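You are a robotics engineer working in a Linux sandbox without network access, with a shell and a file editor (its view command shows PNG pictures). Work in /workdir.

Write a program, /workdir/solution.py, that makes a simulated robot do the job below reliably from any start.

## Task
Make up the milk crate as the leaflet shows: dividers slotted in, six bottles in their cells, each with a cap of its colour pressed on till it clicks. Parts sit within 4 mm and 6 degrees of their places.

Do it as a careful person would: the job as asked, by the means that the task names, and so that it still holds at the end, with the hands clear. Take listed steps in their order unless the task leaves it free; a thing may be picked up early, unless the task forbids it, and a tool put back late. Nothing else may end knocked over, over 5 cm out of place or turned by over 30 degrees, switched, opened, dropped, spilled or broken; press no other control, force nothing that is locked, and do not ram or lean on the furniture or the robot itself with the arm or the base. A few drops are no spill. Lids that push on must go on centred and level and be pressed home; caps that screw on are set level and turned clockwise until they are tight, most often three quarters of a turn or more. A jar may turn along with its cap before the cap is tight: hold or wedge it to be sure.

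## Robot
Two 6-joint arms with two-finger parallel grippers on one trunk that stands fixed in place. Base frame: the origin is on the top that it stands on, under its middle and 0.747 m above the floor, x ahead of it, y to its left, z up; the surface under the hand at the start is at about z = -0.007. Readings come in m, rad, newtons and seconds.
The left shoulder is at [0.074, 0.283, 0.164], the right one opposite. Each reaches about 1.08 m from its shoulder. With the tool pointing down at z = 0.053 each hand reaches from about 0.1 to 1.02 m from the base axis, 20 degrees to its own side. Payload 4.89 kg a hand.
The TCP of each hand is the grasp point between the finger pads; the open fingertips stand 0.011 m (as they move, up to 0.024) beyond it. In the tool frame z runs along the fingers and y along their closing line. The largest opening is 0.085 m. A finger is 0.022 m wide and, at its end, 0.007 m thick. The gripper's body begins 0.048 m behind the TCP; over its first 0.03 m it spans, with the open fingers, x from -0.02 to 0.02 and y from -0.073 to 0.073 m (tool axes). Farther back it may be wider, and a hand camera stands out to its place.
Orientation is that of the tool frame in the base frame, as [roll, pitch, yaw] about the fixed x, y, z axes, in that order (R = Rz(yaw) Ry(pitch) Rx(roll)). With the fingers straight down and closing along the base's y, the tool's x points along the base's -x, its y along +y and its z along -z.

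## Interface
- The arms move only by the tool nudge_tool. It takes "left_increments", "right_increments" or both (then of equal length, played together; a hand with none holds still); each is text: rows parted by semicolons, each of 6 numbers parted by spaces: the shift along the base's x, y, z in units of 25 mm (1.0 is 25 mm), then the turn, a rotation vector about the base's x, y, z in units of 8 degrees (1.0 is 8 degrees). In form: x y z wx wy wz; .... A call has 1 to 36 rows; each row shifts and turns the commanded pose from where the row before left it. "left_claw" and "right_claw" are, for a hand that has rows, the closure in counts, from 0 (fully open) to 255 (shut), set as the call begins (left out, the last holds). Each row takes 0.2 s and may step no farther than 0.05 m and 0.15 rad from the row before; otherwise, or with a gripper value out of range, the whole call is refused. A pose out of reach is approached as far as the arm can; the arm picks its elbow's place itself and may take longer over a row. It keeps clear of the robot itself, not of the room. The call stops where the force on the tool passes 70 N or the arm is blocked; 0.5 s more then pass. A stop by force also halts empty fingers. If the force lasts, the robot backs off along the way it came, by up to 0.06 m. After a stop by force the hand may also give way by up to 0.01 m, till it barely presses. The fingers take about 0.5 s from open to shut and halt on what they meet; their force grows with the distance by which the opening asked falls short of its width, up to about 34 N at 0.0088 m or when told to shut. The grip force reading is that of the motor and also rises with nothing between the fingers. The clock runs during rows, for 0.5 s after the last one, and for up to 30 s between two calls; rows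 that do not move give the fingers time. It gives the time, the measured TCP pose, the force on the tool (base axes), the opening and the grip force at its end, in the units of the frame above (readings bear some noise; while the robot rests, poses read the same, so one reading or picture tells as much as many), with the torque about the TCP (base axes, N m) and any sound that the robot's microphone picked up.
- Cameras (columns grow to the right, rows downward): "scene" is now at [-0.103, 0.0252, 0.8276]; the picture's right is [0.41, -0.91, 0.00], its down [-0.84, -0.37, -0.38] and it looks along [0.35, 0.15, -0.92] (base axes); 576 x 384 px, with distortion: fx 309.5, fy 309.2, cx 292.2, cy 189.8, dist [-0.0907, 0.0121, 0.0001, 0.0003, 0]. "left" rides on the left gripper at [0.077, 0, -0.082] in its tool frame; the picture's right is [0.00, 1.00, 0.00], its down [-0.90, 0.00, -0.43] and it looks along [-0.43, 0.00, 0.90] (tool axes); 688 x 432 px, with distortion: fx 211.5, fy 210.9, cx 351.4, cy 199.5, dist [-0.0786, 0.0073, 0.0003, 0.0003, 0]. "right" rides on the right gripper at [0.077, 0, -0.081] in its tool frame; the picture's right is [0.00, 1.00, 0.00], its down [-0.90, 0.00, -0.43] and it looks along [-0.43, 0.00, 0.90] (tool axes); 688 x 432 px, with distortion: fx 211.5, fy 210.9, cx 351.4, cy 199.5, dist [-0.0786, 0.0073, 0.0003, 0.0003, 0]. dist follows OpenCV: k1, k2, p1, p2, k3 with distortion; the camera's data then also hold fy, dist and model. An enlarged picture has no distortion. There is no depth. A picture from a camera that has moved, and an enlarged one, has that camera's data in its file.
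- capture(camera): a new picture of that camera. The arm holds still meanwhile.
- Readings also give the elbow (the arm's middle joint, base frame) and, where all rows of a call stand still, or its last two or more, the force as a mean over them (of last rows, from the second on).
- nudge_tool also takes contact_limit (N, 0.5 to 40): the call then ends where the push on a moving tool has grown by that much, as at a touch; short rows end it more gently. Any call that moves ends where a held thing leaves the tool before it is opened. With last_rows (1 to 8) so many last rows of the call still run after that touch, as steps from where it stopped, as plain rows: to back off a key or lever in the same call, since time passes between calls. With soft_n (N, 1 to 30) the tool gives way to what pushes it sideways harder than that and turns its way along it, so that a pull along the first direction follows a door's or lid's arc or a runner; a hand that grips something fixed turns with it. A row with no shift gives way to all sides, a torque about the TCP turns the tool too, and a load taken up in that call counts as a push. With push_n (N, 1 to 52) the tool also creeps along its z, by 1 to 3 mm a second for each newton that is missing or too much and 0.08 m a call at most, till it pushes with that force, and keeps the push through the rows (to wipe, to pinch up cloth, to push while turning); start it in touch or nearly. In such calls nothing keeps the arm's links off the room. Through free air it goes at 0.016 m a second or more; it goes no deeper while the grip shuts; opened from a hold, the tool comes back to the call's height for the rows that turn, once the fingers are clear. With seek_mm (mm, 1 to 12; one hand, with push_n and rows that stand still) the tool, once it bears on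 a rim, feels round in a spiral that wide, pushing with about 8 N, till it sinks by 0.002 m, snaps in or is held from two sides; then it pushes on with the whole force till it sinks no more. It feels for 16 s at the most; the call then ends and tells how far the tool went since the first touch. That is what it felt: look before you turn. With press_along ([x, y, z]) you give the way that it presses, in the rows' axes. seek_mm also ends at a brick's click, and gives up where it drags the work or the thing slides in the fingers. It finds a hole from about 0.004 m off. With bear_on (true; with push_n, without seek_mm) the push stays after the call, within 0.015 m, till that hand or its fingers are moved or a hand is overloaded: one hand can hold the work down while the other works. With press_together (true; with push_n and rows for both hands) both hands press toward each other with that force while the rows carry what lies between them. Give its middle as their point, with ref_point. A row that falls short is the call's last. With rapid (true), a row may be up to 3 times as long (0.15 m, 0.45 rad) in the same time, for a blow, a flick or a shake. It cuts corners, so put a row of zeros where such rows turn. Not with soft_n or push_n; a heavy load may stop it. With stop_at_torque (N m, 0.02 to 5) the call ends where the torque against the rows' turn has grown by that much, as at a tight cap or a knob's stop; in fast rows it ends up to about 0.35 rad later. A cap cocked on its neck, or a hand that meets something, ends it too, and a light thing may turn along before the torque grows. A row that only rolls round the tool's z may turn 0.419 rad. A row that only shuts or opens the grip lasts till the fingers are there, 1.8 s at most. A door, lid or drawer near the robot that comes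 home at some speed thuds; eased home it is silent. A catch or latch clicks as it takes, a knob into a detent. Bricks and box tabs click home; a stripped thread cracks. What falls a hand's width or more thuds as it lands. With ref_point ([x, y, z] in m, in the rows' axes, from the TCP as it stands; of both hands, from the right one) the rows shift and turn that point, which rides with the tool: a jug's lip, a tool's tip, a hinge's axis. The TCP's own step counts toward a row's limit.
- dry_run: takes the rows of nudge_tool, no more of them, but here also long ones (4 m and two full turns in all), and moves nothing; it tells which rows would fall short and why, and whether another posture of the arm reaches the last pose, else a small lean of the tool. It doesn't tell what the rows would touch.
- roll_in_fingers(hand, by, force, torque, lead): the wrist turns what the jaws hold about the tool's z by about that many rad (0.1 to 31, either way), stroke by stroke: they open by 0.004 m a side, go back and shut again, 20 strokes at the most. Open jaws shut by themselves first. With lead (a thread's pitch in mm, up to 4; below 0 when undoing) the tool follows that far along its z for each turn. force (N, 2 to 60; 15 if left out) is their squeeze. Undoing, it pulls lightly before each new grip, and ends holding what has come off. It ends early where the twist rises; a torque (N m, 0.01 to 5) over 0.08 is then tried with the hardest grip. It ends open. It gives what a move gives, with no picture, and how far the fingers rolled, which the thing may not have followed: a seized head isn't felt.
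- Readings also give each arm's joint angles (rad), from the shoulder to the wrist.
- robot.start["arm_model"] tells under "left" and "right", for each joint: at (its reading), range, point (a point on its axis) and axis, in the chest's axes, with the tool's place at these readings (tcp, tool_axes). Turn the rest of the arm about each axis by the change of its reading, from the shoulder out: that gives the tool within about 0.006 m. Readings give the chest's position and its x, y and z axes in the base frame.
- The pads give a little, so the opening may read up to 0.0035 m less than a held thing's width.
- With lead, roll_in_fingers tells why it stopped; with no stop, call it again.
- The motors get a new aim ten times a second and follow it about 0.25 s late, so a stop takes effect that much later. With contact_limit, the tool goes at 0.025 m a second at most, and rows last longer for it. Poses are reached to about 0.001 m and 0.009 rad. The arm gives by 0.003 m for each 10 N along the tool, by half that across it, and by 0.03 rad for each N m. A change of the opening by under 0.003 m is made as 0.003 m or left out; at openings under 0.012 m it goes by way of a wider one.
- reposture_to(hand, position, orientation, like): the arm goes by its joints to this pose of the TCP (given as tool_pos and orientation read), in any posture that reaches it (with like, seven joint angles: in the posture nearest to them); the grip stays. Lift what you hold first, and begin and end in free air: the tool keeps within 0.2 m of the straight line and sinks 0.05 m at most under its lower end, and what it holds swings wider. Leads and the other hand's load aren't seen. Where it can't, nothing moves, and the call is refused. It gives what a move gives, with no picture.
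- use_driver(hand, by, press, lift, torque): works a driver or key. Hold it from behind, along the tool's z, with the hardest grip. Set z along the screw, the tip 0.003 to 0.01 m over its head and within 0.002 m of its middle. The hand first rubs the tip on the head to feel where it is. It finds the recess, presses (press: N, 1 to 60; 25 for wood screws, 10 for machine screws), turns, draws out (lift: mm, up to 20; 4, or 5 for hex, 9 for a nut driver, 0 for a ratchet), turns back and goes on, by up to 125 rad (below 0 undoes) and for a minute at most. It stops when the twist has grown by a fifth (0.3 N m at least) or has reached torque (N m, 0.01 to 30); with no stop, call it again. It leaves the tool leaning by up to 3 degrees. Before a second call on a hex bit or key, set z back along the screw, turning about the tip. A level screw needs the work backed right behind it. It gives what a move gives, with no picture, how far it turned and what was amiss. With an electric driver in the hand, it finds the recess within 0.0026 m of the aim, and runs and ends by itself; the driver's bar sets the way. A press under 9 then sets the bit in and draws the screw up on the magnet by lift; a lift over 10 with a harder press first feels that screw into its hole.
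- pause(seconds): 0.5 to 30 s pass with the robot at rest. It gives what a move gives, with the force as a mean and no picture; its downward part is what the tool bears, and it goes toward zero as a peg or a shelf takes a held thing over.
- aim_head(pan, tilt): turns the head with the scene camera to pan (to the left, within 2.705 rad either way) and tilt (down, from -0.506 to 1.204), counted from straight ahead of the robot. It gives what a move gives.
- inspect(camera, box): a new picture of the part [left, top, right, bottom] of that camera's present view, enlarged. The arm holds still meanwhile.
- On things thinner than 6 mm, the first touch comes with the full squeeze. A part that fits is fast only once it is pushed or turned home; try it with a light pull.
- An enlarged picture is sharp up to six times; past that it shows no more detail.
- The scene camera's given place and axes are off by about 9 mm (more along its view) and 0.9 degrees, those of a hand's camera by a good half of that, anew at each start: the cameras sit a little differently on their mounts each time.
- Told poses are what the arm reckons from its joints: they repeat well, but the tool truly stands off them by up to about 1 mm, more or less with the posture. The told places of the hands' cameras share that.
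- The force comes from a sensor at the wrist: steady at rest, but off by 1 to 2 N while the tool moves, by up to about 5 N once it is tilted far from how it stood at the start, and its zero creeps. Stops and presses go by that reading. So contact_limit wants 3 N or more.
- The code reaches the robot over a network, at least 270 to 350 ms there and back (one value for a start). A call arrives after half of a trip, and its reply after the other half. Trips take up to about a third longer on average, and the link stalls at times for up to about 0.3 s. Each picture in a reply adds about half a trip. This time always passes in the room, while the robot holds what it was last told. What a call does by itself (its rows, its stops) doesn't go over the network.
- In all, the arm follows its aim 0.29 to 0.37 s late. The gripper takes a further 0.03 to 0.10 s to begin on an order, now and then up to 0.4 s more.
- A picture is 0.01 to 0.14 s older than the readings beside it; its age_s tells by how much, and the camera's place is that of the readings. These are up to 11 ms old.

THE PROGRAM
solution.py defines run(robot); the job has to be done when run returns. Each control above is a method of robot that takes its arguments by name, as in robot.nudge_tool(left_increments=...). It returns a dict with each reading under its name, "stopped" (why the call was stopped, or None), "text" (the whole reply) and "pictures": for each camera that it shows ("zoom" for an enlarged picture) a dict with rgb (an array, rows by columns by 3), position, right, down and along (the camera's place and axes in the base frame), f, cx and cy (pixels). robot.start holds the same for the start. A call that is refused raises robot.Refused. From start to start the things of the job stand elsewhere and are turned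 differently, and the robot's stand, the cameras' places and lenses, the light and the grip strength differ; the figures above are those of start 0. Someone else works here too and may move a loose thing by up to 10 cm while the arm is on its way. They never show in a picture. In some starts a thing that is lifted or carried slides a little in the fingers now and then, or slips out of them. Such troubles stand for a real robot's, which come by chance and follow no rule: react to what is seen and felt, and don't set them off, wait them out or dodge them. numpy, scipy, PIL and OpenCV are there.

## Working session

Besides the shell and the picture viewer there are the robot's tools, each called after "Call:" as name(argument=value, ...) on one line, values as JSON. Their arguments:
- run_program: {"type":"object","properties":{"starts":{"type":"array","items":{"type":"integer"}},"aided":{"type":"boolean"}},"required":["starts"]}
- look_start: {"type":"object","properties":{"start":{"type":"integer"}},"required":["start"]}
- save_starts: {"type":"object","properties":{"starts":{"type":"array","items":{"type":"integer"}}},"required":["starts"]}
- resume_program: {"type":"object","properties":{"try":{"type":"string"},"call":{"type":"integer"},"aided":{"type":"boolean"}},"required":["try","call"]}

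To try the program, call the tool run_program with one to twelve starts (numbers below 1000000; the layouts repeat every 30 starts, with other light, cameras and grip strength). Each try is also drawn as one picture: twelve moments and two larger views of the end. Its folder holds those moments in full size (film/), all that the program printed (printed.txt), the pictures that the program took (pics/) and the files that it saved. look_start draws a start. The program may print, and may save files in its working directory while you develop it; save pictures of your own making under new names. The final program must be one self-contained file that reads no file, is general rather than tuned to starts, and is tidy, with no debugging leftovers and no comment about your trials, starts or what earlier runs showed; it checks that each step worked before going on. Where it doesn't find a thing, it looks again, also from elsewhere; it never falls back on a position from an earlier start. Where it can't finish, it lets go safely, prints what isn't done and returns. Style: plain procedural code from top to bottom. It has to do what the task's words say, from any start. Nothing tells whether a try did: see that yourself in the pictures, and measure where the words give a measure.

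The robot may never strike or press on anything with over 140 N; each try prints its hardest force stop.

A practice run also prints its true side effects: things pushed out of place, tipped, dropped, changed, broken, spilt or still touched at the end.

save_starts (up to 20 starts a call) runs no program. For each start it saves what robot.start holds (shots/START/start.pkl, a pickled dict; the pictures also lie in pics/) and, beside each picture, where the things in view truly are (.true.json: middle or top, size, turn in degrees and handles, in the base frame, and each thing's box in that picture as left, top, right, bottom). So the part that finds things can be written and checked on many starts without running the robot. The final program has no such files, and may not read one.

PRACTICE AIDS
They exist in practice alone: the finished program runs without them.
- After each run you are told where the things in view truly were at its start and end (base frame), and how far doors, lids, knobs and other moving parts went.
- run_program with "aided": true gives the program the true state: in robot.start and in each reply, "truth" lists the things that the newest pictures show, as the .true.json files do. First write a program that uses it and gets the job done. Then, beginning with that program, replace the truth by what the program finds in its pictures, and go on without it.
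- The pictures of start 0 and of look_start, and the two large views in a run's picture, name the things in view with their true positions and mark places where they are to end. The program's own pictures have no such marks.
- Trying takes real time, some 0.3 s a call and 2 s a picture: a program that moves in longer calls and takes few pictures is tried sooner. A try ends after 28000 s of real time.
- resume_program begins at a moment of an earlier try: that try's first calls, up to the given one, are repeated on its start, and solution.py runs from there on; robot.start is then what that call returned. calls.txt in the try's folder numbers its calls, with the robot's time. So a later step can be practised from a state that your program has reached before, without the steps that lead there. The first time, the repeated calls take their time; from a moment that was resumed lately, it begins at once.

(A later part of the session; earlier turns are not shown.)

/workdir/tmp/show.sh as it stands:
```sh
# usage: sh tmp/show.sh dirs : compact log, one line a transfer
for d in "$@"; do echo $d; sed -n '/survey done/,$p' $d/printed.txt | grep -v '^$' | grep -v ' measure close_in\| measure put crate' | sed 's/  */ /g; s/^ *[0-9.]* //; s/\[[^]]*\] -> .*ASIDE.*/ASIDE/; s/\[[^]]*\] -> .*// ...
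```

Call:
run_program(starts=[156,157,158], aided=true)

```text
start 156: the program ran to its end; ended at 319 s after 164 calls; force stops 0; side effects: dairy short1 is still touched; picture: runs/026_start156/film.png
truly, at the start (base frame, m): milk crate middle [0.239, -0.082, 0.032], turned -23.0 degrees; long divider middle [0.482, -0.294, 0.044], turned -79.0 degrees; short divider middle [0.394, -0.312, 0.044], turned -79.0 degrees; short divider middle [0.438, -0.303, 0.044], turned -79.0 degrees; whole milk bottle middle [0.275, 0.248, 0.026], turned -65.0 degrees; whole milk bottle middle [0.414, 0.041, 0.072], turned 42.0 degrees; semi-skimmed milk bottle middle [0.324, 0.209, 0.072], turned -117.0 degrees; semi-skimmed milk bottle middle [0.445, 0.237, 0.072], turned -93.0 degrees; skimmed milk bottle middle [0.118, 0.077, 0.072], turned -75.0 degrees; skimmed milk bottle middle [0.244, 0.088, 0.072], turned -137.0 degrees; blue bottle cap middle [0.304, -0.285, 0.006], turned 50.0 degrees; blue bottle cap middle [0.219, -0.269, 0.006], turned 89.0 degrees; green bottle cap middle [0.148, -0.277, 0.006], turned 17.0 degrees; green bottle cap middle [0.424, -0.121, 0.006], turned 43.0 degrees; red bottle cap middle [0.178, -0.459, 0.006], turned -176.0 degrees; red bottle cap middle [0.32, -0.389, 0.006], turned 80.0 degrees
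truly, at the end (base frame, m): milk crate middle [0.241, -0.084, 0.032], turned -24.0 degrees; long divider middle [0.242, -0.084, 0.044], turned -24.0 degrees; short divider middle [0.395, -0.311, 0.044], turned -79.0 degrees; short divider middle [0.269, -0.102, 0.098], turned -113.0 degrees; whole milk bottle middle [0.275, 0.248, 0.026], turned -65.0 degrees; whole milk bottle middle [0.414, 0.041, 0.072], turned 42.0 degrees; semi-skimmed milk bottle middle [0.324, 0.209, 0.072], turned -117.0 degrees; semi-skimmed milk bottle middle [0.445, 0.237, 0.072], turned -93.0 degrees; skimmed milk bottle middle [0.118, 0.077, 0.072], turned -75.0 degrees; skimmed milk bottle middle [0.244, 0.088, 0.072], turned -137.0 degrees; blue bottle cap middle [0.304, -0.285, 0.006], turned 50.0 degrees; blue bottle cap middle [0.219, -0.269, 0.006], turned 89.0 degrees; green bottle cap middle [0.148, -0.277, 0.006], turned 17.0 degrees; green bottle cap middle [0.424, -0.121, 0.006], turned 43.0 degrees; red bottle cap middle [0.178, -0.459, 0.006], turned -176.0 degrees; red bottle cap middle [0.32, -0.389, 0.006], turned 80.0 degrees

start 157: the program ran to its end; ended at 834 s after 425 calls; force stops 0; side effects: none; picture: runs/026_start157/film.png
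truly, at the start (base frame, m): milk crate middle [0.246, -0.028, 0.033], turned -170.0 degrees; long divider middle [0.463, -0.289, 0.045], turned -96.0 degrees; short divider middle [0.373, -0.279, 0.045], turned -96.0 degrees; short divider middle [0.418, -0.284, 0.045], turned -96.0 degrees; whole milk bottle middle [0.324, 0.175, 0.073], turned 95.0 degrees; whole milk bottle middle [0.122, 0.106, 0.073], turned 128.0 degrees; semi-skimmed milk bottle middle [0.255, 0.263, 0.073], turned -105.0 degrees; semi-skimmed milk bottle middle [0.435, 0.1, 0.073], turned 154.0 degrees; skimmed milk bottle middle [0.437, -0.057, 0.073], turned -113.0 degrees; skimmed milk bottle middle [0.136, 0.215, 0.073], turned -48.0 degrees; blue bottle cap middle [0.379, -0.442, 0.007], turned 94.0 degrees; green bottle cap middle [0.289, -0.467, 0.007], turned -174.0 degrees; green bottle cap middle [0.4, -0.143, 0.007], turned 115.0 degrees; red bottle cap middle [0.279, -0.265, 0.007], turned 167.0 degrees; red bottle cap middle [0.322, -0.15, 0.007], turned -172.0 degrees; leaflet middle [0.613, -0.1, 0.133], turned -87.0 degrees
truly, at the end (base frame, m): milk crate middle [0.248, -0.028, 0.033], turned -170.0 degrees; long divider middle [0.248, -0.028, 0.045], turned 10.0 degrees; short divider middle [0.28, -0.023, 0.045], turned -79.0 degrees; short divider middle [0.217, -0.033, 0.045], turned -79.0 degrees; whole milk bottle middle [0.306, 0.016, 0.081], turned 91.0 degrees; whole milk bottle middle [0.316, -0.049, 0.081], turned 105.0 degrees; semi-skimmed milk bottle middle [0.243, 0.004, 0.081], turned -125.0 degrees; semi-skimmed milk bottle middle [0.253, -0.06, 0.081], turned 154.0 degrees; skimmed milk bottle middle [0.178, -0.006, 0.081], turned -94.0 degrees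; skimmed milk bottle middle [0.19, -0.072, 0.081], turned 11.0 degrees; blue bottle cap middle [0.316, -0.049, 0.15], turned -170.0 degrees; blue bottle cap middle [0.306, 0.016, 0.15], turned -117.0 degrees; green bottle cap middle [0.243, 0.004, 0.15], turned 6.0 degrees; green bottle cap middle [0.253, -0.06, 0.15], turned 148.0 degrees; red bottle cap middle [0.178, -0.006, 0.15], turned -154.0 degrees; red bottle cap middle [0.19, -0.072, 0.15], turned -144.0 degrees

start 158: the program ran to its end; ended at 872 s after 438 calls; force stops 0; side effects: none; picture: runs/026_start158/film.png
truly, at the start (base frame, m): milk crate middle [0.327, -0.049, 0.027], turned -66.0 degrees; long divider middle [0.506, -0.232, 0.039], turned -69.0 degrees; short divider middle [0.422, -0.264, 0.039], turned -69.0 degrees; short divider middle [0.464, -0.248, 0.039], turned -69.0 degrees; whole milk bottle middle [0.218, 0.305, 0.067], turned -7.0 degrees; whole milk bottle middle [0.141, -0.099, 0.067], turned 53.0 degrees; semi-skimmed milk bottle middle [0.379, 0.161, 0.067], turned -13.0 degrees; semi-skimmed milk bottle middle [0.243, 0.14, 0.067], turned 169.0 degrees; skimmed milk bottle middle [0.153, 0.309, 0.067], turned -85.0 degrees; skimmed milk bottle middle [0.043, 0.14, 0.067], turned -108.0 degrees; blue bottle cap middle [0.636, -0.299, 0.001], turned 171.0 degrees; blue bottle cap middle [0.283, -0.285, 0.001], turned -1.0 degrees; green bottle cap middle [0.398, -0.398, 0.001], turned -173.0 degrees; green bottle cap middle [0.334, -0.447, 0.001], turned 122.0 degrees; red bottle cap middle [0.479, -0.015, 0.001], turned -119.0 degrees; red bottle cap middle [0.195, -0.315, 0.001], turned 83.0 degrees
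truly, at the end (base frame, m): milk crate middle [0.332, -0.046, 0.027], turned -67.0 degrees; long divider middle [0.332, -0.046, 0.039], turned -67.0 degrees; short divider middle [0.32, -0.016, 0.039], turned 24.0 degrees; short divider middle [0.345, -0.075, 0.039], turned 23.0 degrees; whole milk bottle middle [0.336, 0.026, 0.075], turned -47.0 degrees; whole milk bottle middle [0.276, 0.001, 0.075], turned 34.0 degrees; semi-skimmed milk bottle middle [0.301, -0.06, 0.075], turned -20.0 degrees; semi-skimmed milk bottle middle [0.362, -0.035, 0.075], turned 149.0 degrees; skimmed milk bottle middle [0.387, -0.093, 0.075], turned -143.0 degrees; skimmed milk bottle middle [0.327, -0.12, 0.075], turned -138.0 degrees; blue bottle cap middle [0.336, 0.026, 0.145], turned -150.0 degrees; blue bottle cap middle [0.276, 0.001, 0.145], turned 51.0 degrees; green bottle cap middle [0.362, -0.035, 0.145], turned -122.0 degrees; green bottle cap middle [0.301, -0.06, 0.145], turned -152.0 degrees; red bottle cap middle [0.387, -0.093, 0.145], turned -128.0 degrees; red bottle cap middle [0.327, -0.12, 0.145], turned 123.0 degrees
```

```bash
cd /workdir; sh tmp/show.sh runs/026_*
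```

```text
runs/026_start156
survey done, table -0.0009 cpu 44;
#54 long divider right tilt 0.0 ;#59 !INJECT 4.0 2.6 -0.0;touch squar 17.5;T 57.4;tq -0.25;T 57.3;tq -0.19;T -0.0;
#84 short divider right tilt 0.0 ;#89 !INJECT -2.7 3.4 -2.1;touch squar 1.2;touch squar 19.9;T 53.5;T 52.1;#109 !FAILED lower [0.0853, 0.0041];touch squar 1.7;touch squar 20.7;T 50.1;#121 !FAILED lower [0.0853, 0.0041];touch squar 2.0;touch squar 20.8;T 49.4;#133 !FAILED lower [0.0853, 0.0041];touch squar 1.9;touch squar 20.8;T 55.9;tq 0.34;T 54.4;T 50.8;#152 !FAILED lower [0.0853, 0.0041];touch squar 2.3;touch squar 21.1;T 50.4;#164 !FAILED lower [0.0853, 0.0041];#164 !CAPPED;end cpu 47;
runs/026_start157
survey done, table 0.0011 cpu 42;
#54 long divider right tilt 0.0 ;#59 !INJECT 4.0 0.7 1.2;touch squar 16.3;T 56.2;tq -0.32;T 56.4;tq -0.19;T 56.2;tq -0.14;T 0.7;
#87 short divider right tilt 0.0 ;#92 !INJECT 4.3 1.5 -1.5;touch squar 16.7;T -0.2;
#111 short divider right tilt 0.0 ;#116 !INJECT -2.6 2.0 2.2;touch squar 1.4;touch squar 17.0;T 0.5;
#135 red bottle right tilt 0 ;#141 !INJECT 2.4 1.8 0.0;hold bottle 0.46 by [-2. -0. 0.9] 0.0 err 0.0 -0.8 -1.7 tilt 1;T 0.8;transfer red bottle 0.43 by 1.3 err -0.2 -1.0 -1.1;
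#157 blue bottle right tilt 0 ;#162 !INJECT 2.3 1.0 0.0;hold bottle 0.48 by [-2.3 -0. 1.5] 0.0 err 1.5 -0.2 -2.1;T 0.4;transfer blue bottle 0.32 by 0.6 err 0.3 -0.5 -1.1;
#178 green bottle right tilt 0 ;#183 !INJECT 3.5 0.2 0.0;hold bottle 0.44 by [-3.4 -0. -0.3] 0.0 err 0.5 -0.4 -1.6;T 0.8;transfer green bottle 0.34 by 0.5 err -0.2 -0.6 -1.1;
#199 red bottle right tilt 0 ;#204 !INJECT -3.1 1.4 -0.0;hold bottle 0.45 by [ 3.2 -0. 1.5] 0.0 err -0.4 0.1 -1.5;T -0.1;transfer red bottle 0.40 by 1.6 err -0.1 -1.0 -1.1;
#220 blue bottle right tilt 0 ;#225 !INJECT 2.9 0.2 0.0;hold bottle 0.44 by [-2.6 -0. 0.4] 0.0 err 0.1 0.1 -1.0;T 0.4;transfer blue bottle 0.32 by 1.3 err -0.3 -1.7 -1.1;
#241 green bottle right tilt 0 ;#246 !INJECT -2.1 1.8 0.0;hold bottle 0.45 by [ 2. -0. 0.8] 0.0 err 0.6 -0.9 -1.3;T 0.4;transfer green bottle 0.34 by 0.2 err 0.6 -0.5 -1.1;
#262 green cap right tilt 0 ;#267 !INJECT 3.7 0.8 -2.3;touch take 0.0;hold cap 0.50 by [-2.9 -0. 3.9] 3.2 err -1.4 -0.6 1.6 tilt 2;put green bottle 0.29 by 0.6 err -0.3 -0.8 -1.1;T -1.4;press_home green cap 0.67 by 0.5 err -0.7 -0.4 -1.1;touch press 2.4;push 35 snap top 154.4;
#289 red cap right tilt 0 ;#294 !INJECT -2.8 0.1 -1.5;touch take 0.0;hold cap 0.70 by [ 5.2 -0. -1.3] 3.6 err 0.7 -0.3 -2.0 tilt 2;put red bottle 0.38 by 1.4 err -0.2 -0.8 -1.1;T 1.8;press_home red cap 0.76 by 1.2 err -0.4 -0.9 -1.1;touch press 2.3;push 35 snap top 154.6;#315 !STOP stopped in row 3 (right hand): the held thing left the tool; the commanded pose;
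#316 red cap right tilt 0 ;#321 !INJECT 3.9 1.9 -1.2;hold cap 0.66 by [-2.9 -0. 2.7] 1.7 err -0.2 -0.3 -0.4 tilt 1;put red bottle 0.38 by 0.2 err -0.0 -0.8 -1.1;T 0.1;press_home red cap 0.75 by 0.5 err -0.2 -1.3 -1.1;touch press 2.3;push 35 snap top 154.8;#342 !STOP stopped in row 3 (right hand): the held thing left the tool; the commanded pose;
#343 blue cap right tilt 0 ;#348 !INJECT -2.1 0.8 -2.3;touch take 0.0;hold cap 0.68 by [ 2.4 -0. 4. ] 2.6 err -2.1 0.4 2.0 tilt 2;put blue bottle 0.27 by 0.7 err 0.5 -0.8 -1.1;T -2.0;press_home blue cap 0.77 by 1.3 err -0.8 -1.1 -1.1;touch press 2.3;push 35 snap top 154.4;
#370 green cap right tilt 0.25 ;#375 !INJECT 2.4 1.9 1.6;hold cap 0.66 by [-5.9 -0. 4.5] -3.2 err -2.0 0.2 1.4 tilt 2;put green bottle 0.34 by 1.3 err -0.2 -0.5 -1.2;T -3.1;press_home green cap 0.71 by 0.6 err -0.9 -1.0 -1.1;touch press 2.5;push 35 snap top 154.5;
#397 blue cap right tilt 0.5 ;#402 !INJECT -3.3 1.7 1.1;hold cap 0.65 by [ 1.3 -0. 2.5] -2.0 err 0.6 0.2 -0.8 tilt 1;put blue bottle 0.41 by 1.9 err 0.2 -1.2 -1.2;T -0.1;press_home blue cap 0.76 by 0.9 err -0.6 0.1 -1.1;touch press 2.3;push 35 snap top 154.7;#423 !STOP stopped in row 3 (right hand): the held thing left the tool; the commanded pose;The crate is made up.;end cpu 64;
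runs/026_start158
survey done, table -0.0050 cpu 42;
#54 long divider right tilt 0.0 ;#59 !INJECT -3.4 0.1 -0.2;touch squar 15.4;T 57.3;tq 0.34;T 57.1;tq 0.15;T 57.0;tq 0.15;T -0.2;
#87 short divider right tilt 0.0 ;#92 !INJECT -2.5 0.5 -0.4;touch squar 14.9;T 0.2;
#111 short divider right tilt 0.0 ;#116 !INJECT -4.1 2.5 -1.3;touch squar 18.0;T 31.8;#132 !FAILED lower [0.0851, 0.004];touch squar 7.6;touch squar 21.8;T -0.2;
#147 red bottle right tilt 0 ;#153 !INJECT 3.7 0.4 -0.0;hold bottle 0.65 by [-3.9 0. 0.1] 0.0 err 0.3 -0.5 -1.3;T 1.2;transfer red bottle 0.40 by 0.3 err -0.4 -0.4 -1.0;
#169 blue bottle right tilt 0 ;#174 !INJECT 3.4 0.9 -0.0;hold bottle 0.64 by [-3.9 0. 0.8] 0.0 err -0.1 -1.0 -1.2;T 0.7;transfer blue bottle 0.55 by 0.1 err 0.2 -0.5 -1.0;
#190 green bottle right tilt 0 ;#195 !INJECT -2.1 0.2 -0.0;hold bottle 0.67 by [2.2 0. 0.6] 0.0 err -0.1 -1.1 -1.4;T 0.5;transfer green bottle 0.43 by 0.6 err -0.7 -0.6 -1.0;
#211 green bottle right tilt 0 ;#216 !INJECT 3.7 1.6 0.0;hold bottle 0.69 by [-3.2 -0. 0.3] 0.0 err 1.0 -0.1 -1.4;T 1.1;transfer green bottle 0.41 by 0.7 err 0.2 -0.4 -1.0;
#232 blue bottle right tilt 0 ;#237 !INJECT -2.9 0.9 -0.0;hold bottle 0.61 by [2.5 0. 0.2] 0.0 err -0.4 -0.8 -0.7;T 0.7;transfer blue bottle 0.60 by 0.3 err -0.6 0.1 -0.9;
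#253 red bottle right tilt 0 ;#258 !INJECT 3.2 1.9 -0.0;hold bottle 0.71 by [-3.2 0. 2.6] 0.0 err 0.2 -0.5 -1.4;T 1.1;transfer red bottle 0.39 by 0.8 err 0.1 -0.2 -1.0;
#274 red cap right tilt 0 ;#279 !INJECT -3.1 1.1 -1.1;hold cap 0.77 by [ 4.7 -0. 0.7] 2.5 err 1.0 -0.8 -2.6 tilt 1;put red bottle 0.41 by 1.9 err -0.1 -0.9 -0.9;T 1.6;press_home red cap 0.78 by 1.2 err -0.7 -0.3 0.0;touch press 3.2;push 35 snap top 155.3;#300 !STOP stopped in row 3 (right hand): the held thing left the tool; the commanded pose;
#301 blue cap right tilt 0 ;#306 !INJECT -4.0 0.4 -2.0;hold cap 0.76 by [ 5.9 -0. 1.3] 3.9 err 0.1 -1.3 0.2 tilt 2;put blue bottle 0.40 by 3.5 err 0.6 -1.0 -0.9;T -0.2;press_home blue cap 0.74 by 0.8 err -0.2 -1.2 0.1;touch press 2.9;push 35 snap top 155.2;#327 !STOP stopped in row 3 (right hand): the held thing left the tool; the commanded pose;
#328 blue cap right tilt 0 ;#333 !INJECT 2.1 1.4 -1.1;touch take 0.0;hold cap 0.67 by [-0.8 0. 1.5] 2.3 err 0.6 -1.4 -0.3 tilt 1;put blue bottle 0.51 by 3.2 err 0.1 -0.7 -1.0;T 0.3;press_home blue cap 0.72 by 0.3 err -0.2 -0.8 0.0;touch press 2.9;push 35 snap top 154.4;#354 !STOP stopped in row 3 (right hand): the held thing left the tool; the commanded pose;
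#355 green cap right tilt 0 ;#360 !INJECT -2.9 0.5 -1.4;touch take 0.0;hold cap 0.72 by [3.5 0. 2. ] 1.7 err -0.6 -1.0 1.4 tilt 1;put green bottle 0.38 by 1.8 err -0.1 -0.7 -1.0;T -1.6;press_home green cap 0.66 by 1.0 err -1.8 -0.5 0.0;touch press 2.8;push 35 snap top 155.3;#381 !STOP stopped in row 3 (right hand): the held thing left the tool; the commanded pose;
#382 green cap right tilt 0 ;#387 !INJECT -3.4 0.9 0.2;hold cap 0.68 by [3.7 0. 2.3] 1.2 err 0.0 -1.6 0.0;put green bottle 0.43 by 0.5 err 0.6 -0.3 -0.9;T -0.2;press_home green cap 0.65 by 0.6 err -0.2 -1.6 0.1;touch press 3.0;push 35 snap top 155.2;#408 !STOP stopped in row 3 (right hand): the held thing left the tool; the commanded pose;
#409 red cap left tilt 0 ;#415 !INJECT -2.6 1.5 0.7;touch take 0.0;hold cap 0.74 by [ 3.2 -0. -1.4] 1.8 err 1.7 -0.1 -2.5 tilt 1;put red bottle 0.47 by 0.9 err 0.5 -0.6 -1.0;T 2.7;press_home red cap 0.70 by 1.1 err -0.6 -0.7 0.0;touch press 2.8;push 35 snap top 154.9;The crate is made up.;end cpu 64;
```

```bash
cd /workdir && cat mk.sh && wc -l dev/*.py
```

```text
cd /workdir; cat dev/p?_*.py "$@" > solution.py; python -c "exec(open('solution.py').read())"
   739 dev/aided_solution.py
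    12 dev/f_grip.py
     3 dev/f_steps.py
    12 dev/p0_head.py
   110 dev/p1_arm.py
    98 dev/p2_things.py
   156 dev/p3_plan.py
    99 dev/p4_move.py
   169 dev/p5_see.py
   220 dev/p6_find.py
   136 dev/p7_grip.py
   116 dev/p8_survey.py
   242 dev/p9_handle.py
    74 dev/pa_main.py
    75 dev/w_trace.py
    34 dev/x1.py
    14 dev/x10.py
    63 dev/x2.py
    29 dev/x3.py
    54 dev/x4.py
    39 dev/x5.py
   155 dev/x6.py
    30 dev/x7.py
    15 dev/x8.py
    55 dev/x9.py
    42 dev/x_base.py
  2791 total
```

```bash
cd /workdir && cat dev/p0_head.py dev/p1_arm.py dev/p2_things.py
```

```text
"""Makes up the milk crate: slots the dividers in, stands the bottles in their cells and presses the caps on."""
import itertools
from collections import Counter
from types import SimpleNamespace

import cv2
import numpy as np
from scipy import ndimage
from scipy.optimize import least_squares
from scipy.sparse.csgraph import dijkstra
from scipy.spatial.transform import Rotation

# ---------------------------------------------------------------- the arms' geometry

HANDS = ("left", "right")
OTHER = {"left": "right", "right": "left"}
MIRROR = {"left": np.array([1.0, -1.0, 1.0]), "right": np.ones(3)}  # the left arm mirrors the right one
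UP = np.array([0.0, 0.0, 1.0])
SHOULDER = np.array([0.06, -0.42, 0.164])  # where the right arm's first two axes cross
UPPER_ARM, FOREARM, SIDESTEP, WRIST, HAND = 0.425, 0.392, 0.134, 0.1, 0.242
JOINT_LOW = np.array([-2.9, -1.6, 0.25, -1.1, 0.35, -3.0])
JOINT_HIGH = np.array([2.9, 1.9, 2.8, 4.7, 2.8, 3.0])
FULL_GAP = 0.085


def unit(v):
    return v / np.maximum(np.linalg.norm(v, axis=-1, keepdims=True), 1e-12)


def turn(rotation_vector):
    return Rotation.from_rotvec(rotation_vector).as_matrix()


def turn_between(start, end):
    return Rotation.from_matrix(end @ np.swapaxes(start, -1, -2)).as_rotvec()


def heading(angle):
    return np.array([np.cos(angle), np.sin(angle), 0.0])


def tool_axes(yaw, tilt=0.0):
    """Fingers down with the camera on the side `yaw`; `tilt` swings the fingertips toward that side."""
    x = heading(yaw)
    return np.stack([x, np.cross(-UP, x), -UP], 1) @ turn([0.0, tilt, 0.0])


def forward(hand, joints):
    """TCP, tool axes and the links as capsules (start, end, radius) for one or many sets of joint angles."""
    q1, q2, q3, q4, q5, q6 = np.moveaxis(np.asarray(joints, float), -1, 0)[..., None]
    out = np.concatenate([np.cos(q1), np.sin(q1), 0 * q1], -1)
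    side = np.concatenate([-np.sin(q1), np.cos(q1), 0 * q1], -1)
    pitch = q2 + q3 - q4 + np.pi / 2
    upper, fore, wrist, hang = (np.sin(a) * out + np.cos(a) * UP for a in (q2, q2 + q3, pitch, pitch + np.pi / 2))
    z = hang * np.sin(q5) + side * np.cos(q5)
    x = -wrist * np.cos(q6) - np.cross(z, wrist) * np.sin(q6)
    shoulder = SHOULDER + 0 * out
    elbow = shoulder + UPPER_ARM * upper
    cuff = elbow + FOREARM * fore
    knuckle = cuff + SIDESTEP * side + WRIST * wrist
    links = [(shoulder - 0.15 * UP, shoulder + 0.01 * side, 0.076),
             (shoulder + 0.138 * side - 0.004 * upper, elbow + 0.138 * side, 0.081),
             (elbow + 0.007 * side, cuff + 0.007 * side, 0.06),
             (cuff, cuff + 0.127 * side, 0.05),
             (knuckle - 0.1 * wrist, knuckle, 0.05),
             (knuckle, knuckle + 0.14 * z, 0.046)]
    m = MIRROR[hand]
    x, z = x * m, z * m
    return knuckle * m + HAND * z, np.stack([x, np.cross(z, x), z], -1), [(a * m, b * m, r) for a, b, r in links]


def inverse(hand, position, axes):
    """Joint angles (elbow up, wrist outward) for one or many poses; NaN where the pose is out of reach."""
    m = MIRROR[hand]
    x, z = axes[..., 0] * m, axes[..., 2] * m
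    knuckle = position * m - HAND * z - SHOULDER
    with np.errstate(invalid="ignore", divide="ignore"):
        q1 = np.arctan2(knuckle[..., 1], knuckle[..., 0])
        q1 = q1 - np.arcsin(SIDESTEP / np.hypot(knuckle[..., 0], knuckle[..., 1]))
        q1 = (q1 + np.pi) % (2 * np.pi) - np.pi
        out = np.stack([np.cos(q1), np.sin(q1), 0 * q1], -1)
        side = np.cross(UP, out)
        q5 = np.arccos(np.sum(z * side, -1))
        wrist = unit(np.cross(z, side))
        cuff = knuckle - WRIST * wrist
        reach, rise = np.sum(cuff * out, -1), cuff[..., 2]
        q3 = np.arccos((reach ** 2 + rise ** 2 - UPPER_ARM ** 2 - FOREARM ** 2) / (2 * UPPER_ARM * FOREARM))
        q2 = np.arctan2(reach, rise) - np.arctan2(FOREARM * np.sin(q3), UPPER_ARM + FOREARM * np.cos(q3))
        q4 = q2 + q3 + np.arctan2(wrist[..., 2], np.sum(wrist * out, -1))
        q6 = np.arctan2(-np.sum(x * np.cross(z, wrist), -1), -np.sum(x * wrist, -1))
    return np.stack([q1, q2, q3, q4, q5, q6], -1)


def claw_count(gap):
    return int(round(255 * (1 - np.clip(gap / FULL_GAP, 0, 1))))


def tip_length(gap):
    """How far the fingertips stand beyond the TCP: the linkage pushes them out as it closes."""
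    return float(np.sqrt(0.057 ** 2 - (gap / 2 - 0.005) ** 2) - 0.032)


def hand_balls(gap):
    """The fingers, their linkage and the camera as balls (x, y, z, radius) in the tool frame."""
    tip, y = tip_length(gap), gap / 2
    balls = [(0.08, 0, -0.092, 0.022), (0.05, 0, -0.1, 0.012)]
    for s in (-1, 1):
        for x in (-0.0075, 0.0, 0.0075):
            balls += [(x, s * (y + 0.004), tip - 0.004, 0.004), (x, s * (y + 0.005), tip - 0.014, 0.005),
                      (x, s * (y + 0.007), tip - 0.026, 0.007)]
        for x in (-0.009, 0.009):
            balls += [(x, s * (y + 0.011), tip - 0.044, 0.01), (x, s * (y + 0.024), tip - 0.052, 0.01),
                      (x, s * (y / 2 + 0.038), tip / 2 - 0.068, 0.012), (x, s * (y / 3 + 0.043), -0.08, 0.014)]
    return np.array(balls)


def segment_distance(points, start, end):
    along, offset = end - start, points - start
    share = np.clip(np.sum(offset * along, -1) / np.maximum(np.sum(along * along, -1), 1e-12), 0, 1)
    return np.linalg.norm(offset - share[..., None] * along, axis=-1)


# ---------------------------------------------------------------- the things of the job
# A thing is a record with a kind, a colour and a pose. Its frame lies in the middle of its foot, z up, x along it.

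CRATE = np.array([0.204, 0.14, 0.066])
WALL = 0.008  # the crate's walls and floor, and the rack's floor
CELL = 0.064
BOARDS = {"long divider": np.array([0.186, 0.004, 0.074]), "short divider": np.array([0.122, 0.004, 0.074])}
RACK_PITCH = 0.045
BOTTLE_RADIUS, BOTTLE_HEIGHT, NECK_RADIUS = 0.028, 0.146, 0.018
CAP_RADIUS, CAP_HEIGHT = 0.022, 0.014
LEVEL = np.eye(3)


def block(size, foot=0.0, ahead=0.0):
    return False, np.array([0.0, ahead, foot + size[2] / 2]), LEVEL, np.array(size) / 2


def drum(radius, foot, top):
    return True, np.array([0.0, 0.0, (foot + top) / 2]), LEVEL, np.array([radius, radius, (top - foot) / 2])


def sheet(width, length, across, up):
    """A patch of the leaflet, which leans back from its foot line."""
    axes = turn([np.pi / 3, 0.0, 0.0])
    return False, axes @ [across, up, 0.0], axes, np.array([width, length, 0.002]) / 2


# What each kind fills, as solids (is round, middle, axes, half sizes).
SOLIDS = {
    "crate": [block(CRATE)],
    "rack": [block([0.12, 0.12, 0.024])],
    "leaflet": [sheet(0.42, 0.305, 0.0, 0.152), block([0.42, 0.19, 0.02], ahead=0.11),
                block([1.6, 0.5, 0.28], ahead=0.53)],  # with its foot, and the laden counter behind it
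    "long divider": [block(BOARDS["long divider"])],
    "short divider": [block(BOARDS["short divider"])],
    "bottle": [drum(BOTTLE_RADIUS, 0, 0.105), drum(0.023, 0.105, 0.12), drum(NECK_RADIUS, 0.12, BOTTLE_HEIGHT)],
    "cap": [drum(CAP_RADIUS, 0, CAP_HEIGHT)],
}
MAST = [
    drum(0.046, 0.0, 0.075),
    block([0.18, 0.046, 0.025], 0.075),
    (True, np.array([-0.0875, 0.0, 0.45]), turn([0.0, -0.245, 0.0]), np.array([0.02, 0.02, 0.37])),
    (False, np.array([-0.13, 0.0, 0.84]), LEVEL, np.array([0.08, 0.1, 0.07])),
]
BASE_PLATES = [(False, np.array([0.06, y, 0.0]), LEVEL, np.array([0.09, 0.09, 0.004])) for y in (-0.42, 0.42)]


def new_thing(kind, position, axes=LEVEL, colour="wood", home=None):
    """`home` is the rack or the crate, where the thing stands in one."""
    return SimpleNamespace(kind=kind, colour=colour, position=np.array(position, float), axes=axes, home=home)


def yaw_of(axes):
    return np.arctan2(axes[1, 0], axes[0, 0])


def is_upright(thing):
    return thing.axes[2, 2] > 0.9


def in_base(thing, points):
    return thing.position + np.asarray(points) @ thing.axes.T


def middle_of(thing):
    return in_base(thing, SOLIDS[thing.kind][0][1])


def solids_of(things):
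    return [(is_round, in_base(thing, middle), thing.axes @ axes, half)
            for thing in things for is_round, middle, axes, half in SOLIDS[thing.kind]]


def solid_distance(points, solids):
    """The distance from each point to the nearest of the solids (below zero inside)."""
    nearest = np.full(points.shape[:-1], 9.0)
    for is_round, middle, axes, half in solids:
        x, y, z = np.moveaxis(np.abs((points - middle) @ axes), -1, 0)
        beyond = [np.hypot(x, y) - half[0], z - half[2]] if is_round else [x - half[0], y - half[1], z - half[2]]
        outside = np.sqrt(sum(np.maximum(b, 0) ** 2 for b in beyond))
        nearest = np.minimum(nearest, outside + np.minimum(np.max(beyond, 0), 0))
    return nearest


def load_balls(kind, hold):
    """A thing that is held at this pose in the tool frame, as balls (x, y, z, radius)."""
    if kind in BOARDS:
        half = BOARDS[kind][0] / 2 - 0.003
        balls = [(x, 0, z, 0.003) for x in np.linspace(-half, half, 9) for z in (0.003, 0.037, 0.071)]
    elif kind == "bottle":
        balls = [(0, 0, z, BOTTLE_RADIUS) for z in (0.028, 0.05, 0.07, 0.09)] + [(0, 0, 0.13, 0.02)]
        balls += [(*(0.022 * heading(a) + 0.006 * UP), 0.006) for a in np.arange(8) * np.pi / 4]
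    else:
        balls = [(*(0.015 * heading(a) + 0.007 * UP), 0.007) for a in np.arange(8) * np.pi / 4]
    balls = np.array(balls)
    return np.c_[in_base(hold, balls[:, :3]), balls[:, 3]]
```

```bash
cd /workdir && cat dev/p3_plan.py dev/p4_move.py
```

```text
# ---------------------------------------------------------------- planning free ways

BALLS_PER_LINK = (0, 10, 9, 4, 3, 6)
LINK_OF_BALL = np.repeat(np.arange(6), BALLS_PER_LINK)
TRAVEL_MARGIN, SHOULDER_MARGIN, ROBOT_MARGIN = 0.025, 0.014, 0.011


def arm_balls(hand, joints, tool_balls):
    """Middles (poses, balls, 3) and radii of the balls that cover the arm and what rides on its tool."""
    position, axes, links = forward(hand, np.atleast_2d(joints))
    middles = [a + (b - a) * t for (a, b, _), n in zip(links, BALLS_PER_LINK) for t in np.linspace(0, 1, n)]
    riding = position[:, None] + tool_balls[:, :3] @ np.swapaxes(axes, 1, 2)
    radii = np.r_[np.repeat([r for _, _, r in links], BALLS_PER_LINK), tool_balls[:, 3]]
    return np.concatenate([np.stack(middles, 1), riding], 1), radii, links


def room_left(hand, joints, tool_balls, solids, floor):
    """For each pose and ball: the room to the solids and the floor, and the room to spare to the robot itself."""
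    middles, radii, links = arm_balls(hand, joints, tool_balls)
    link = np.r_[LINK_OF_BALL, np.full(len(tool_balls), 6)]
    room = np.minimum(solid_distance(middles, solids + BASE_PLATES), middles[..., 2] - floor)
    foot, top, radius = forward(OTHER[hand], np.zeros(6))[2][0]
    spare = np.minimum(segment_distance(middles, foot, top) - radius - ROBOT_MARGIN,
                       solid_distance(middles, MAST) - 0.02)
    for own, first in ((0, 3), (1, 4), (2, 6)):
        start, end, radius = links[own]
        distance = segment_distance(middles[:, link >= first], start[:, None], end[:, None]) - radius - ROBOT_MARGIN
        spare[:, link >= first] = np.minimum(spare[:, link >= first], distance)
    return room - radii, spare - radii


def within_limits(joints):
    """Whether the joints are inside their ranges, with the wrist well out from the shoulder's axis."""
    q2, q3, q4 = joints[..., 1], joints[..., 2], joints[..., 3]
    reach = UPPER_ARM * np.sin(q2) + FOREARM * np.sin(q2 + q3) + WRIST * np.cos(q2 + q3 - q4)
    return np.all((joints > JOINT_LOW) & (joints < JOINT_HIGH), -1) & (reach > 0.07)


def arms_apart(hand, middles, radii, other_joints):
    """The room to spare between the balls of one arm, in each of its poses, and the other arm."""
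    position, axes, links = forward(OTHER[hand], other_joints)
    links = links[1:] + [(position + axes @ [0.02, 0, -0.08], position - 0.045 * axes[:, 2], 0.115)]
    return np.min([(segment_distance(middles, a, b) - r - radii).min(-1) for a, b, r in links], 0) - ROBOT_MARGIN


def fill_in(corners, step):
    """Joint angles along straight legs between the corners, at most `step` apart."""
    legs = [np.linspace(a, b, int(np.abs(b - a).max() / step) + 2)[1:] for a, b in zip(corners, corners[1:])]
    return np.concatenate([[corners[0]]] + legs)


def swing_range(hand, swing, solids):
    """How far the first joint can turn either way from `swing`: the shoulder sweeps lower than a bottle's top."""
    swings = swing + np.outer([-1, 1], np.arange(0, 6, 0.02))
    shoulder, _, radius = forward(hand, swings[..., None] * np.eye(6)[0])[2][1]
    room = solid_distance(shoulder, solids) - radius
    steps = np.cumprod(room >= min(SHOULDER_MARGIN, room[0, 0] - 0.001), axis=1).sum(1) - 1
    return swings[0, steps[0]] - 0.01, swings[1, steps[1]] + 0.01


def find_route(job, hand, start, goal, tool_balls, solids, other_joints=None):
    """Corners of a free way in joint angles, or None. No ball needs more room than it has at the two ends."""
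    def slack(joints):
        room, spare = room_left(hand, joints, tool_balls, solids, job.table)
        room[:, :2] += TRAVEL_MARGIN - SHOULDER_MARGIN + 0.003
        columns = [room - TRAVEL_MARGIN, spare]
        if other_joints is not None:
            columns.append(arms_apart(hand, *arm_balls(hand, joints, tool_balls)[:2], other_joints)[:, None])
        return np.concatenate(columns, 1)

    def free(joints):
        level = forward(hand, joints)[1][:, 2] @ axes[0, 2] > least_level
        return level & np.all(slack(joints) >= allowed, 1)

    least, most = swing_range(hand, start[0], solids)
    if not least <= goal[0] <= most:
        return None
    ends = np.array([start, goal])
    positions, axes, _ = forward(hand, ends)
    allowed = np.minimum(slack(ends).min(0) - 0.002, 0)
    keeps_level = len(tool_balls) > len(hand_balls(0)) and axes[0, 2] @ axes[1, 2] > 0.98
    least_level = 0.95 if keeps_level else -1.0
    if free(fill_in(ends, 0.03)).all():
        return ends

    chance = np.random.default_rng(0)
    stops = [(p + rise * UP, a) for p, a in zip(positions, axes) for rise in (0.03, 0.07, 0.12, 0.2)]
    stops += [(p - back * a[:, 2], a) for p, a in zip(positions, axes) for back in (0.05, 0.1)]
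    for share in chance.uniform(-0.1, 1.1, 150):
        position, between, _ = forward(hand, start + np.clip(share, 0, 1) * (goal - start))
        spin = yaw_of(between) - yaw_of(axes[0]) + chance.normal(0, 0.4)
        stops.append((position + chance.normal([0, 0, 0.1], [0.09, 0.09, 0.07]),
                      turn(spin * UP) @ axes[0] if keeps_level else between))
    stops = inverse(hand, *map(np.array, zip(*stops)))
    stops = stops[within_limits(stops)]
    corners = np.concatenate([ends, stops[free(stops)][:40] if len(stops) else stops])
    cost = effort(corners[:, None], corners) + 0.15
    checked = set()
    for _ in range(150):
        before = dijkstra(cost, indices=1, return_predecessors=True)[1]
        if before[0] < 0:
            return None
        way = [0]
        while way[-1] != 1:
            way.append(before[way[-1]])
        for leg in zip(way, way[1:]):
            if leg not in checked and not free(fill_in(corners[list(leg)], 0.03)).all():
                cost[leg] = cost[leg[::-1]] = np.inf
                break
            checked.add(leg)
        else:
            return corners[way]
    return None


def effort(start, goal):
    return np.linalg.norm((goal - start) * [1, 1, 1, 0.5, 0.5, 0.35], axis=-1)


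def way_aside(job, hand, swept, tool_balls):
    """A route that takes the other arm clear of these poses of `hand`, or as nearly clear as it can get."""
    other, solids = OTHER[hand], solids_of(job.things)
    now = joints_of(job, other)
    middles, radii, _ = arm_balls(hand, swept, tool_balls[::3])
    apart_now = arms_apart(hand, middles, radii, now).min()
    if apart_now > 0.02:
        return now[None]
    least, most = np.clip(swing_range(other, now[0], solids), -2.0, 1.6)
    rests = [np.array([swing, lean, bend, lean + bend, np.pi / 2, np.clip(now[5], -1.5, 1.5)])
             for swing in np.linspace(least, most, 12)
             for lean, bend in ((-0.45, 1.75), (-0.8, 1.5), (-0.45, 0.9), (0.2, 1.2))]
    apart = np.array([arms_apart(hand, middles, radii, rest).min() for rest in rests])
    merit = np.minimum(apart, 0.05) - 0.005 * effort(np.array(rests), [-0.3, -0.45, 1.75, 1.3, np.pi / 2, 0])
    for index in np.argsort(-merit)[:12]:
        if apart[index] > apart_now + 0.002:
            route = find_route(job, other, now, rests[index], riding_balls(job, other), solids, joints_of(job, hand))
            if route is not None:
                return route
    return now[None]


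def plan_way(job, hand, start, poses, tool_balls, solids):
    """Routes for the other arm, out of the way, and for this one, to the first of the poses; or None."""
    route = find_route(job, hand, start, poses[0], tool_balls, solids)
    if route is None:
        return None
    swept = np.concatenate([fill_in(route, 0.1), poses])
    aside = way_aside(job, hand, swept, tool_balls)
    apart = arms_apart(hand, *arm_balls(hand, swept, tool_balls)[:2], aside[-1])
    if apart[-len(poses):].min() < 0:
        return None
    if apart.min() < 0.005:
        route = find_route(job, hand, start, poses[0], tool_balls, solids, aside[-1])
    return None if route is None else (aside, route)


# ---------------------------------------------------------------- moving


def tool_pose(job, hand):
    angles = job.reading[hand + "_orientation"]
    return np.array(job.reading[hand + "_tool_pos"]), Rotation.from_euler("xyz", angles).as_matrix()


def joints_of(job, hand):
    return inverse(hand, *job.aim[hand])


def finger_gap(job, hand):
    return job.reading[hand + "_finger_gap"]


def held_thing(job, hand):
    """The thing in the hand, with its pose brought up to date."""
    grip, (position, axes) = job.held[hand], tool_pose(job, hand)
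    grip.thing.position, grip.thing.axes = position + axes @ grip.hold.position, axes @ grip.hold.axes
    return grip.thing


def riding_balls(job, hand, gap=0.0):
    grip, balls = job.held[hand], hand_balls(max(gap, finger_gap(job, hand)))
    return np.r_[balls, load_balls(grip.thing.kind, grip.hold)] if grip else balls


def play(job, hand, positions, axes, gap=None, **options):
    """Send the tool through the poses, one a row. Tells whether it got to the last one."""
    if gap is not None:
        options[hand + "_claw"] = claw_count(gap)
    positions = np.concatenate([[job.aim[hand][0]], positions])
    axes = np.concatenate([[job.aim[hand][1]], axes])
    rows = np.c_[np.diff(positions, axis=0) / 0.025, turn_between(axes[:-1], axes[1:]) / np.radians(8)]
    for first in range(0, len(rows), 36):
        text = "; ".join(" ".join(f"{value:.4f}" for value in row) for row in rows[first:first + 36])
        job.reading = job.robot.nudge_tool(**{hand + "_increments": text}, **options)
        job.heard += str(job.reading.get("heard", ""))
        position, now = tool_pose(job, hand)
        if job.reading["stopped"] or "out of reach" in job.reading["text"]:
            job.aim[hand] = position, now
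            if "as much as was asked" in job.reading["text"]:
                line = unit(positions[-1] - positions[0])
                job.aim[hand] = positions[0] + line * (line @ (position - positions[0])), axes[-1]
            return False
    job.aim[hand] = positions[-1], axes[-1]
    return True


def glide(job, hand, position, axes=None, step=0.035, **options):
    """Move the tool in a straight line."""
    start, start_axes = job.aim[hand]
    spin = np.zeros(3) if axes is None else turn_between(start_axes, axes)
    rows = int(max(np.linalg.norm(position - start) / step, np.linalg.norm(spin) / 0.12)) + 1
    shares = np.arange(1, rows + 1)[:, None] / rows
    return play(job, hand, start + shares * (position - start), turn(shares * spin) @ start_axes, **options)


def set_fingers(job, hand, gap, rows=2):
    position, axes = job.aim[hand]
    play(job, hand, [position] * rows, [axes] * rows, gap)


def follow(job, hand, route, gap=None):
    """Drive along a planned route, easing in and out of each leg."""
    if len(route) < 2:
        return True
    joints = []
    for start, end in zip(route, route[1:]):
        fine = np.linspace(start, end, 41)
        positions, axes, _ = forward(hand, fine)
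        rows = np.max([np.linalg.norm(np.diff(positions, axis=0), axis=1) / 0.046,
                       np.linalg.norm(turn_between(axes[:-1], axes[1:]), axis=1) / 0.14,
                       np.abs(np.diff(fine, axis=0)).max(1) / 0.2 + 1e-6], 0)
        rows = np.r_[0, np.cumsum(rows)]
        marks = np.cumsum(np.r_[0.5, np.ones(int(rows[-1])), 0.5])
        joints += [start + share * (end - start)
                   for share in np.interp(marks / marks[-1] * rows[-1], rows, np.linspace(0, 1, 41))]
    arrived = play(job, hand, *forward(hand, np.array(joints))[:2], gap)
    # The commanded pose is never told, so the reckoning of it is drawn toward the readings in free air.
    (aim, aim_axes), (position, axes) = job.aim[hand], tool_pose(job, hand)
    job.aim[hand] = aim + 0.3 * (position - aim), turn(0.3 * turn_between(aim_axes, axes)) @ aim_axes
    return arrived


def travel(job, hand, position, axes, gap=None, then=()):
    """Go by a free way to the pose, with room made for going on to the positions `then`. Tells whether it got there."""
    now, solids, balls = joints_of(job, hand), solids_of(job.things), riding_balls(job, hand, gap or 0)
    poses = inverse(hand, np.array([position, *then]), axes)
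    if not within_limits(poses).all():
        return False
    room, spare = room_left(hand, [now, poses[0]], balls, solids, job.table)
    if spare[1].min() < -0.003 or np.any(room[1] < np.minimum(room[0] - 0.002, 0.002)):
        return False
    plan = plan_way(job, hand, now, poses, balls, solids)
    return plan is not None and follow(job, OTHER[hand], plan[0]) and follow(job, hand, plan[1], gap)
```

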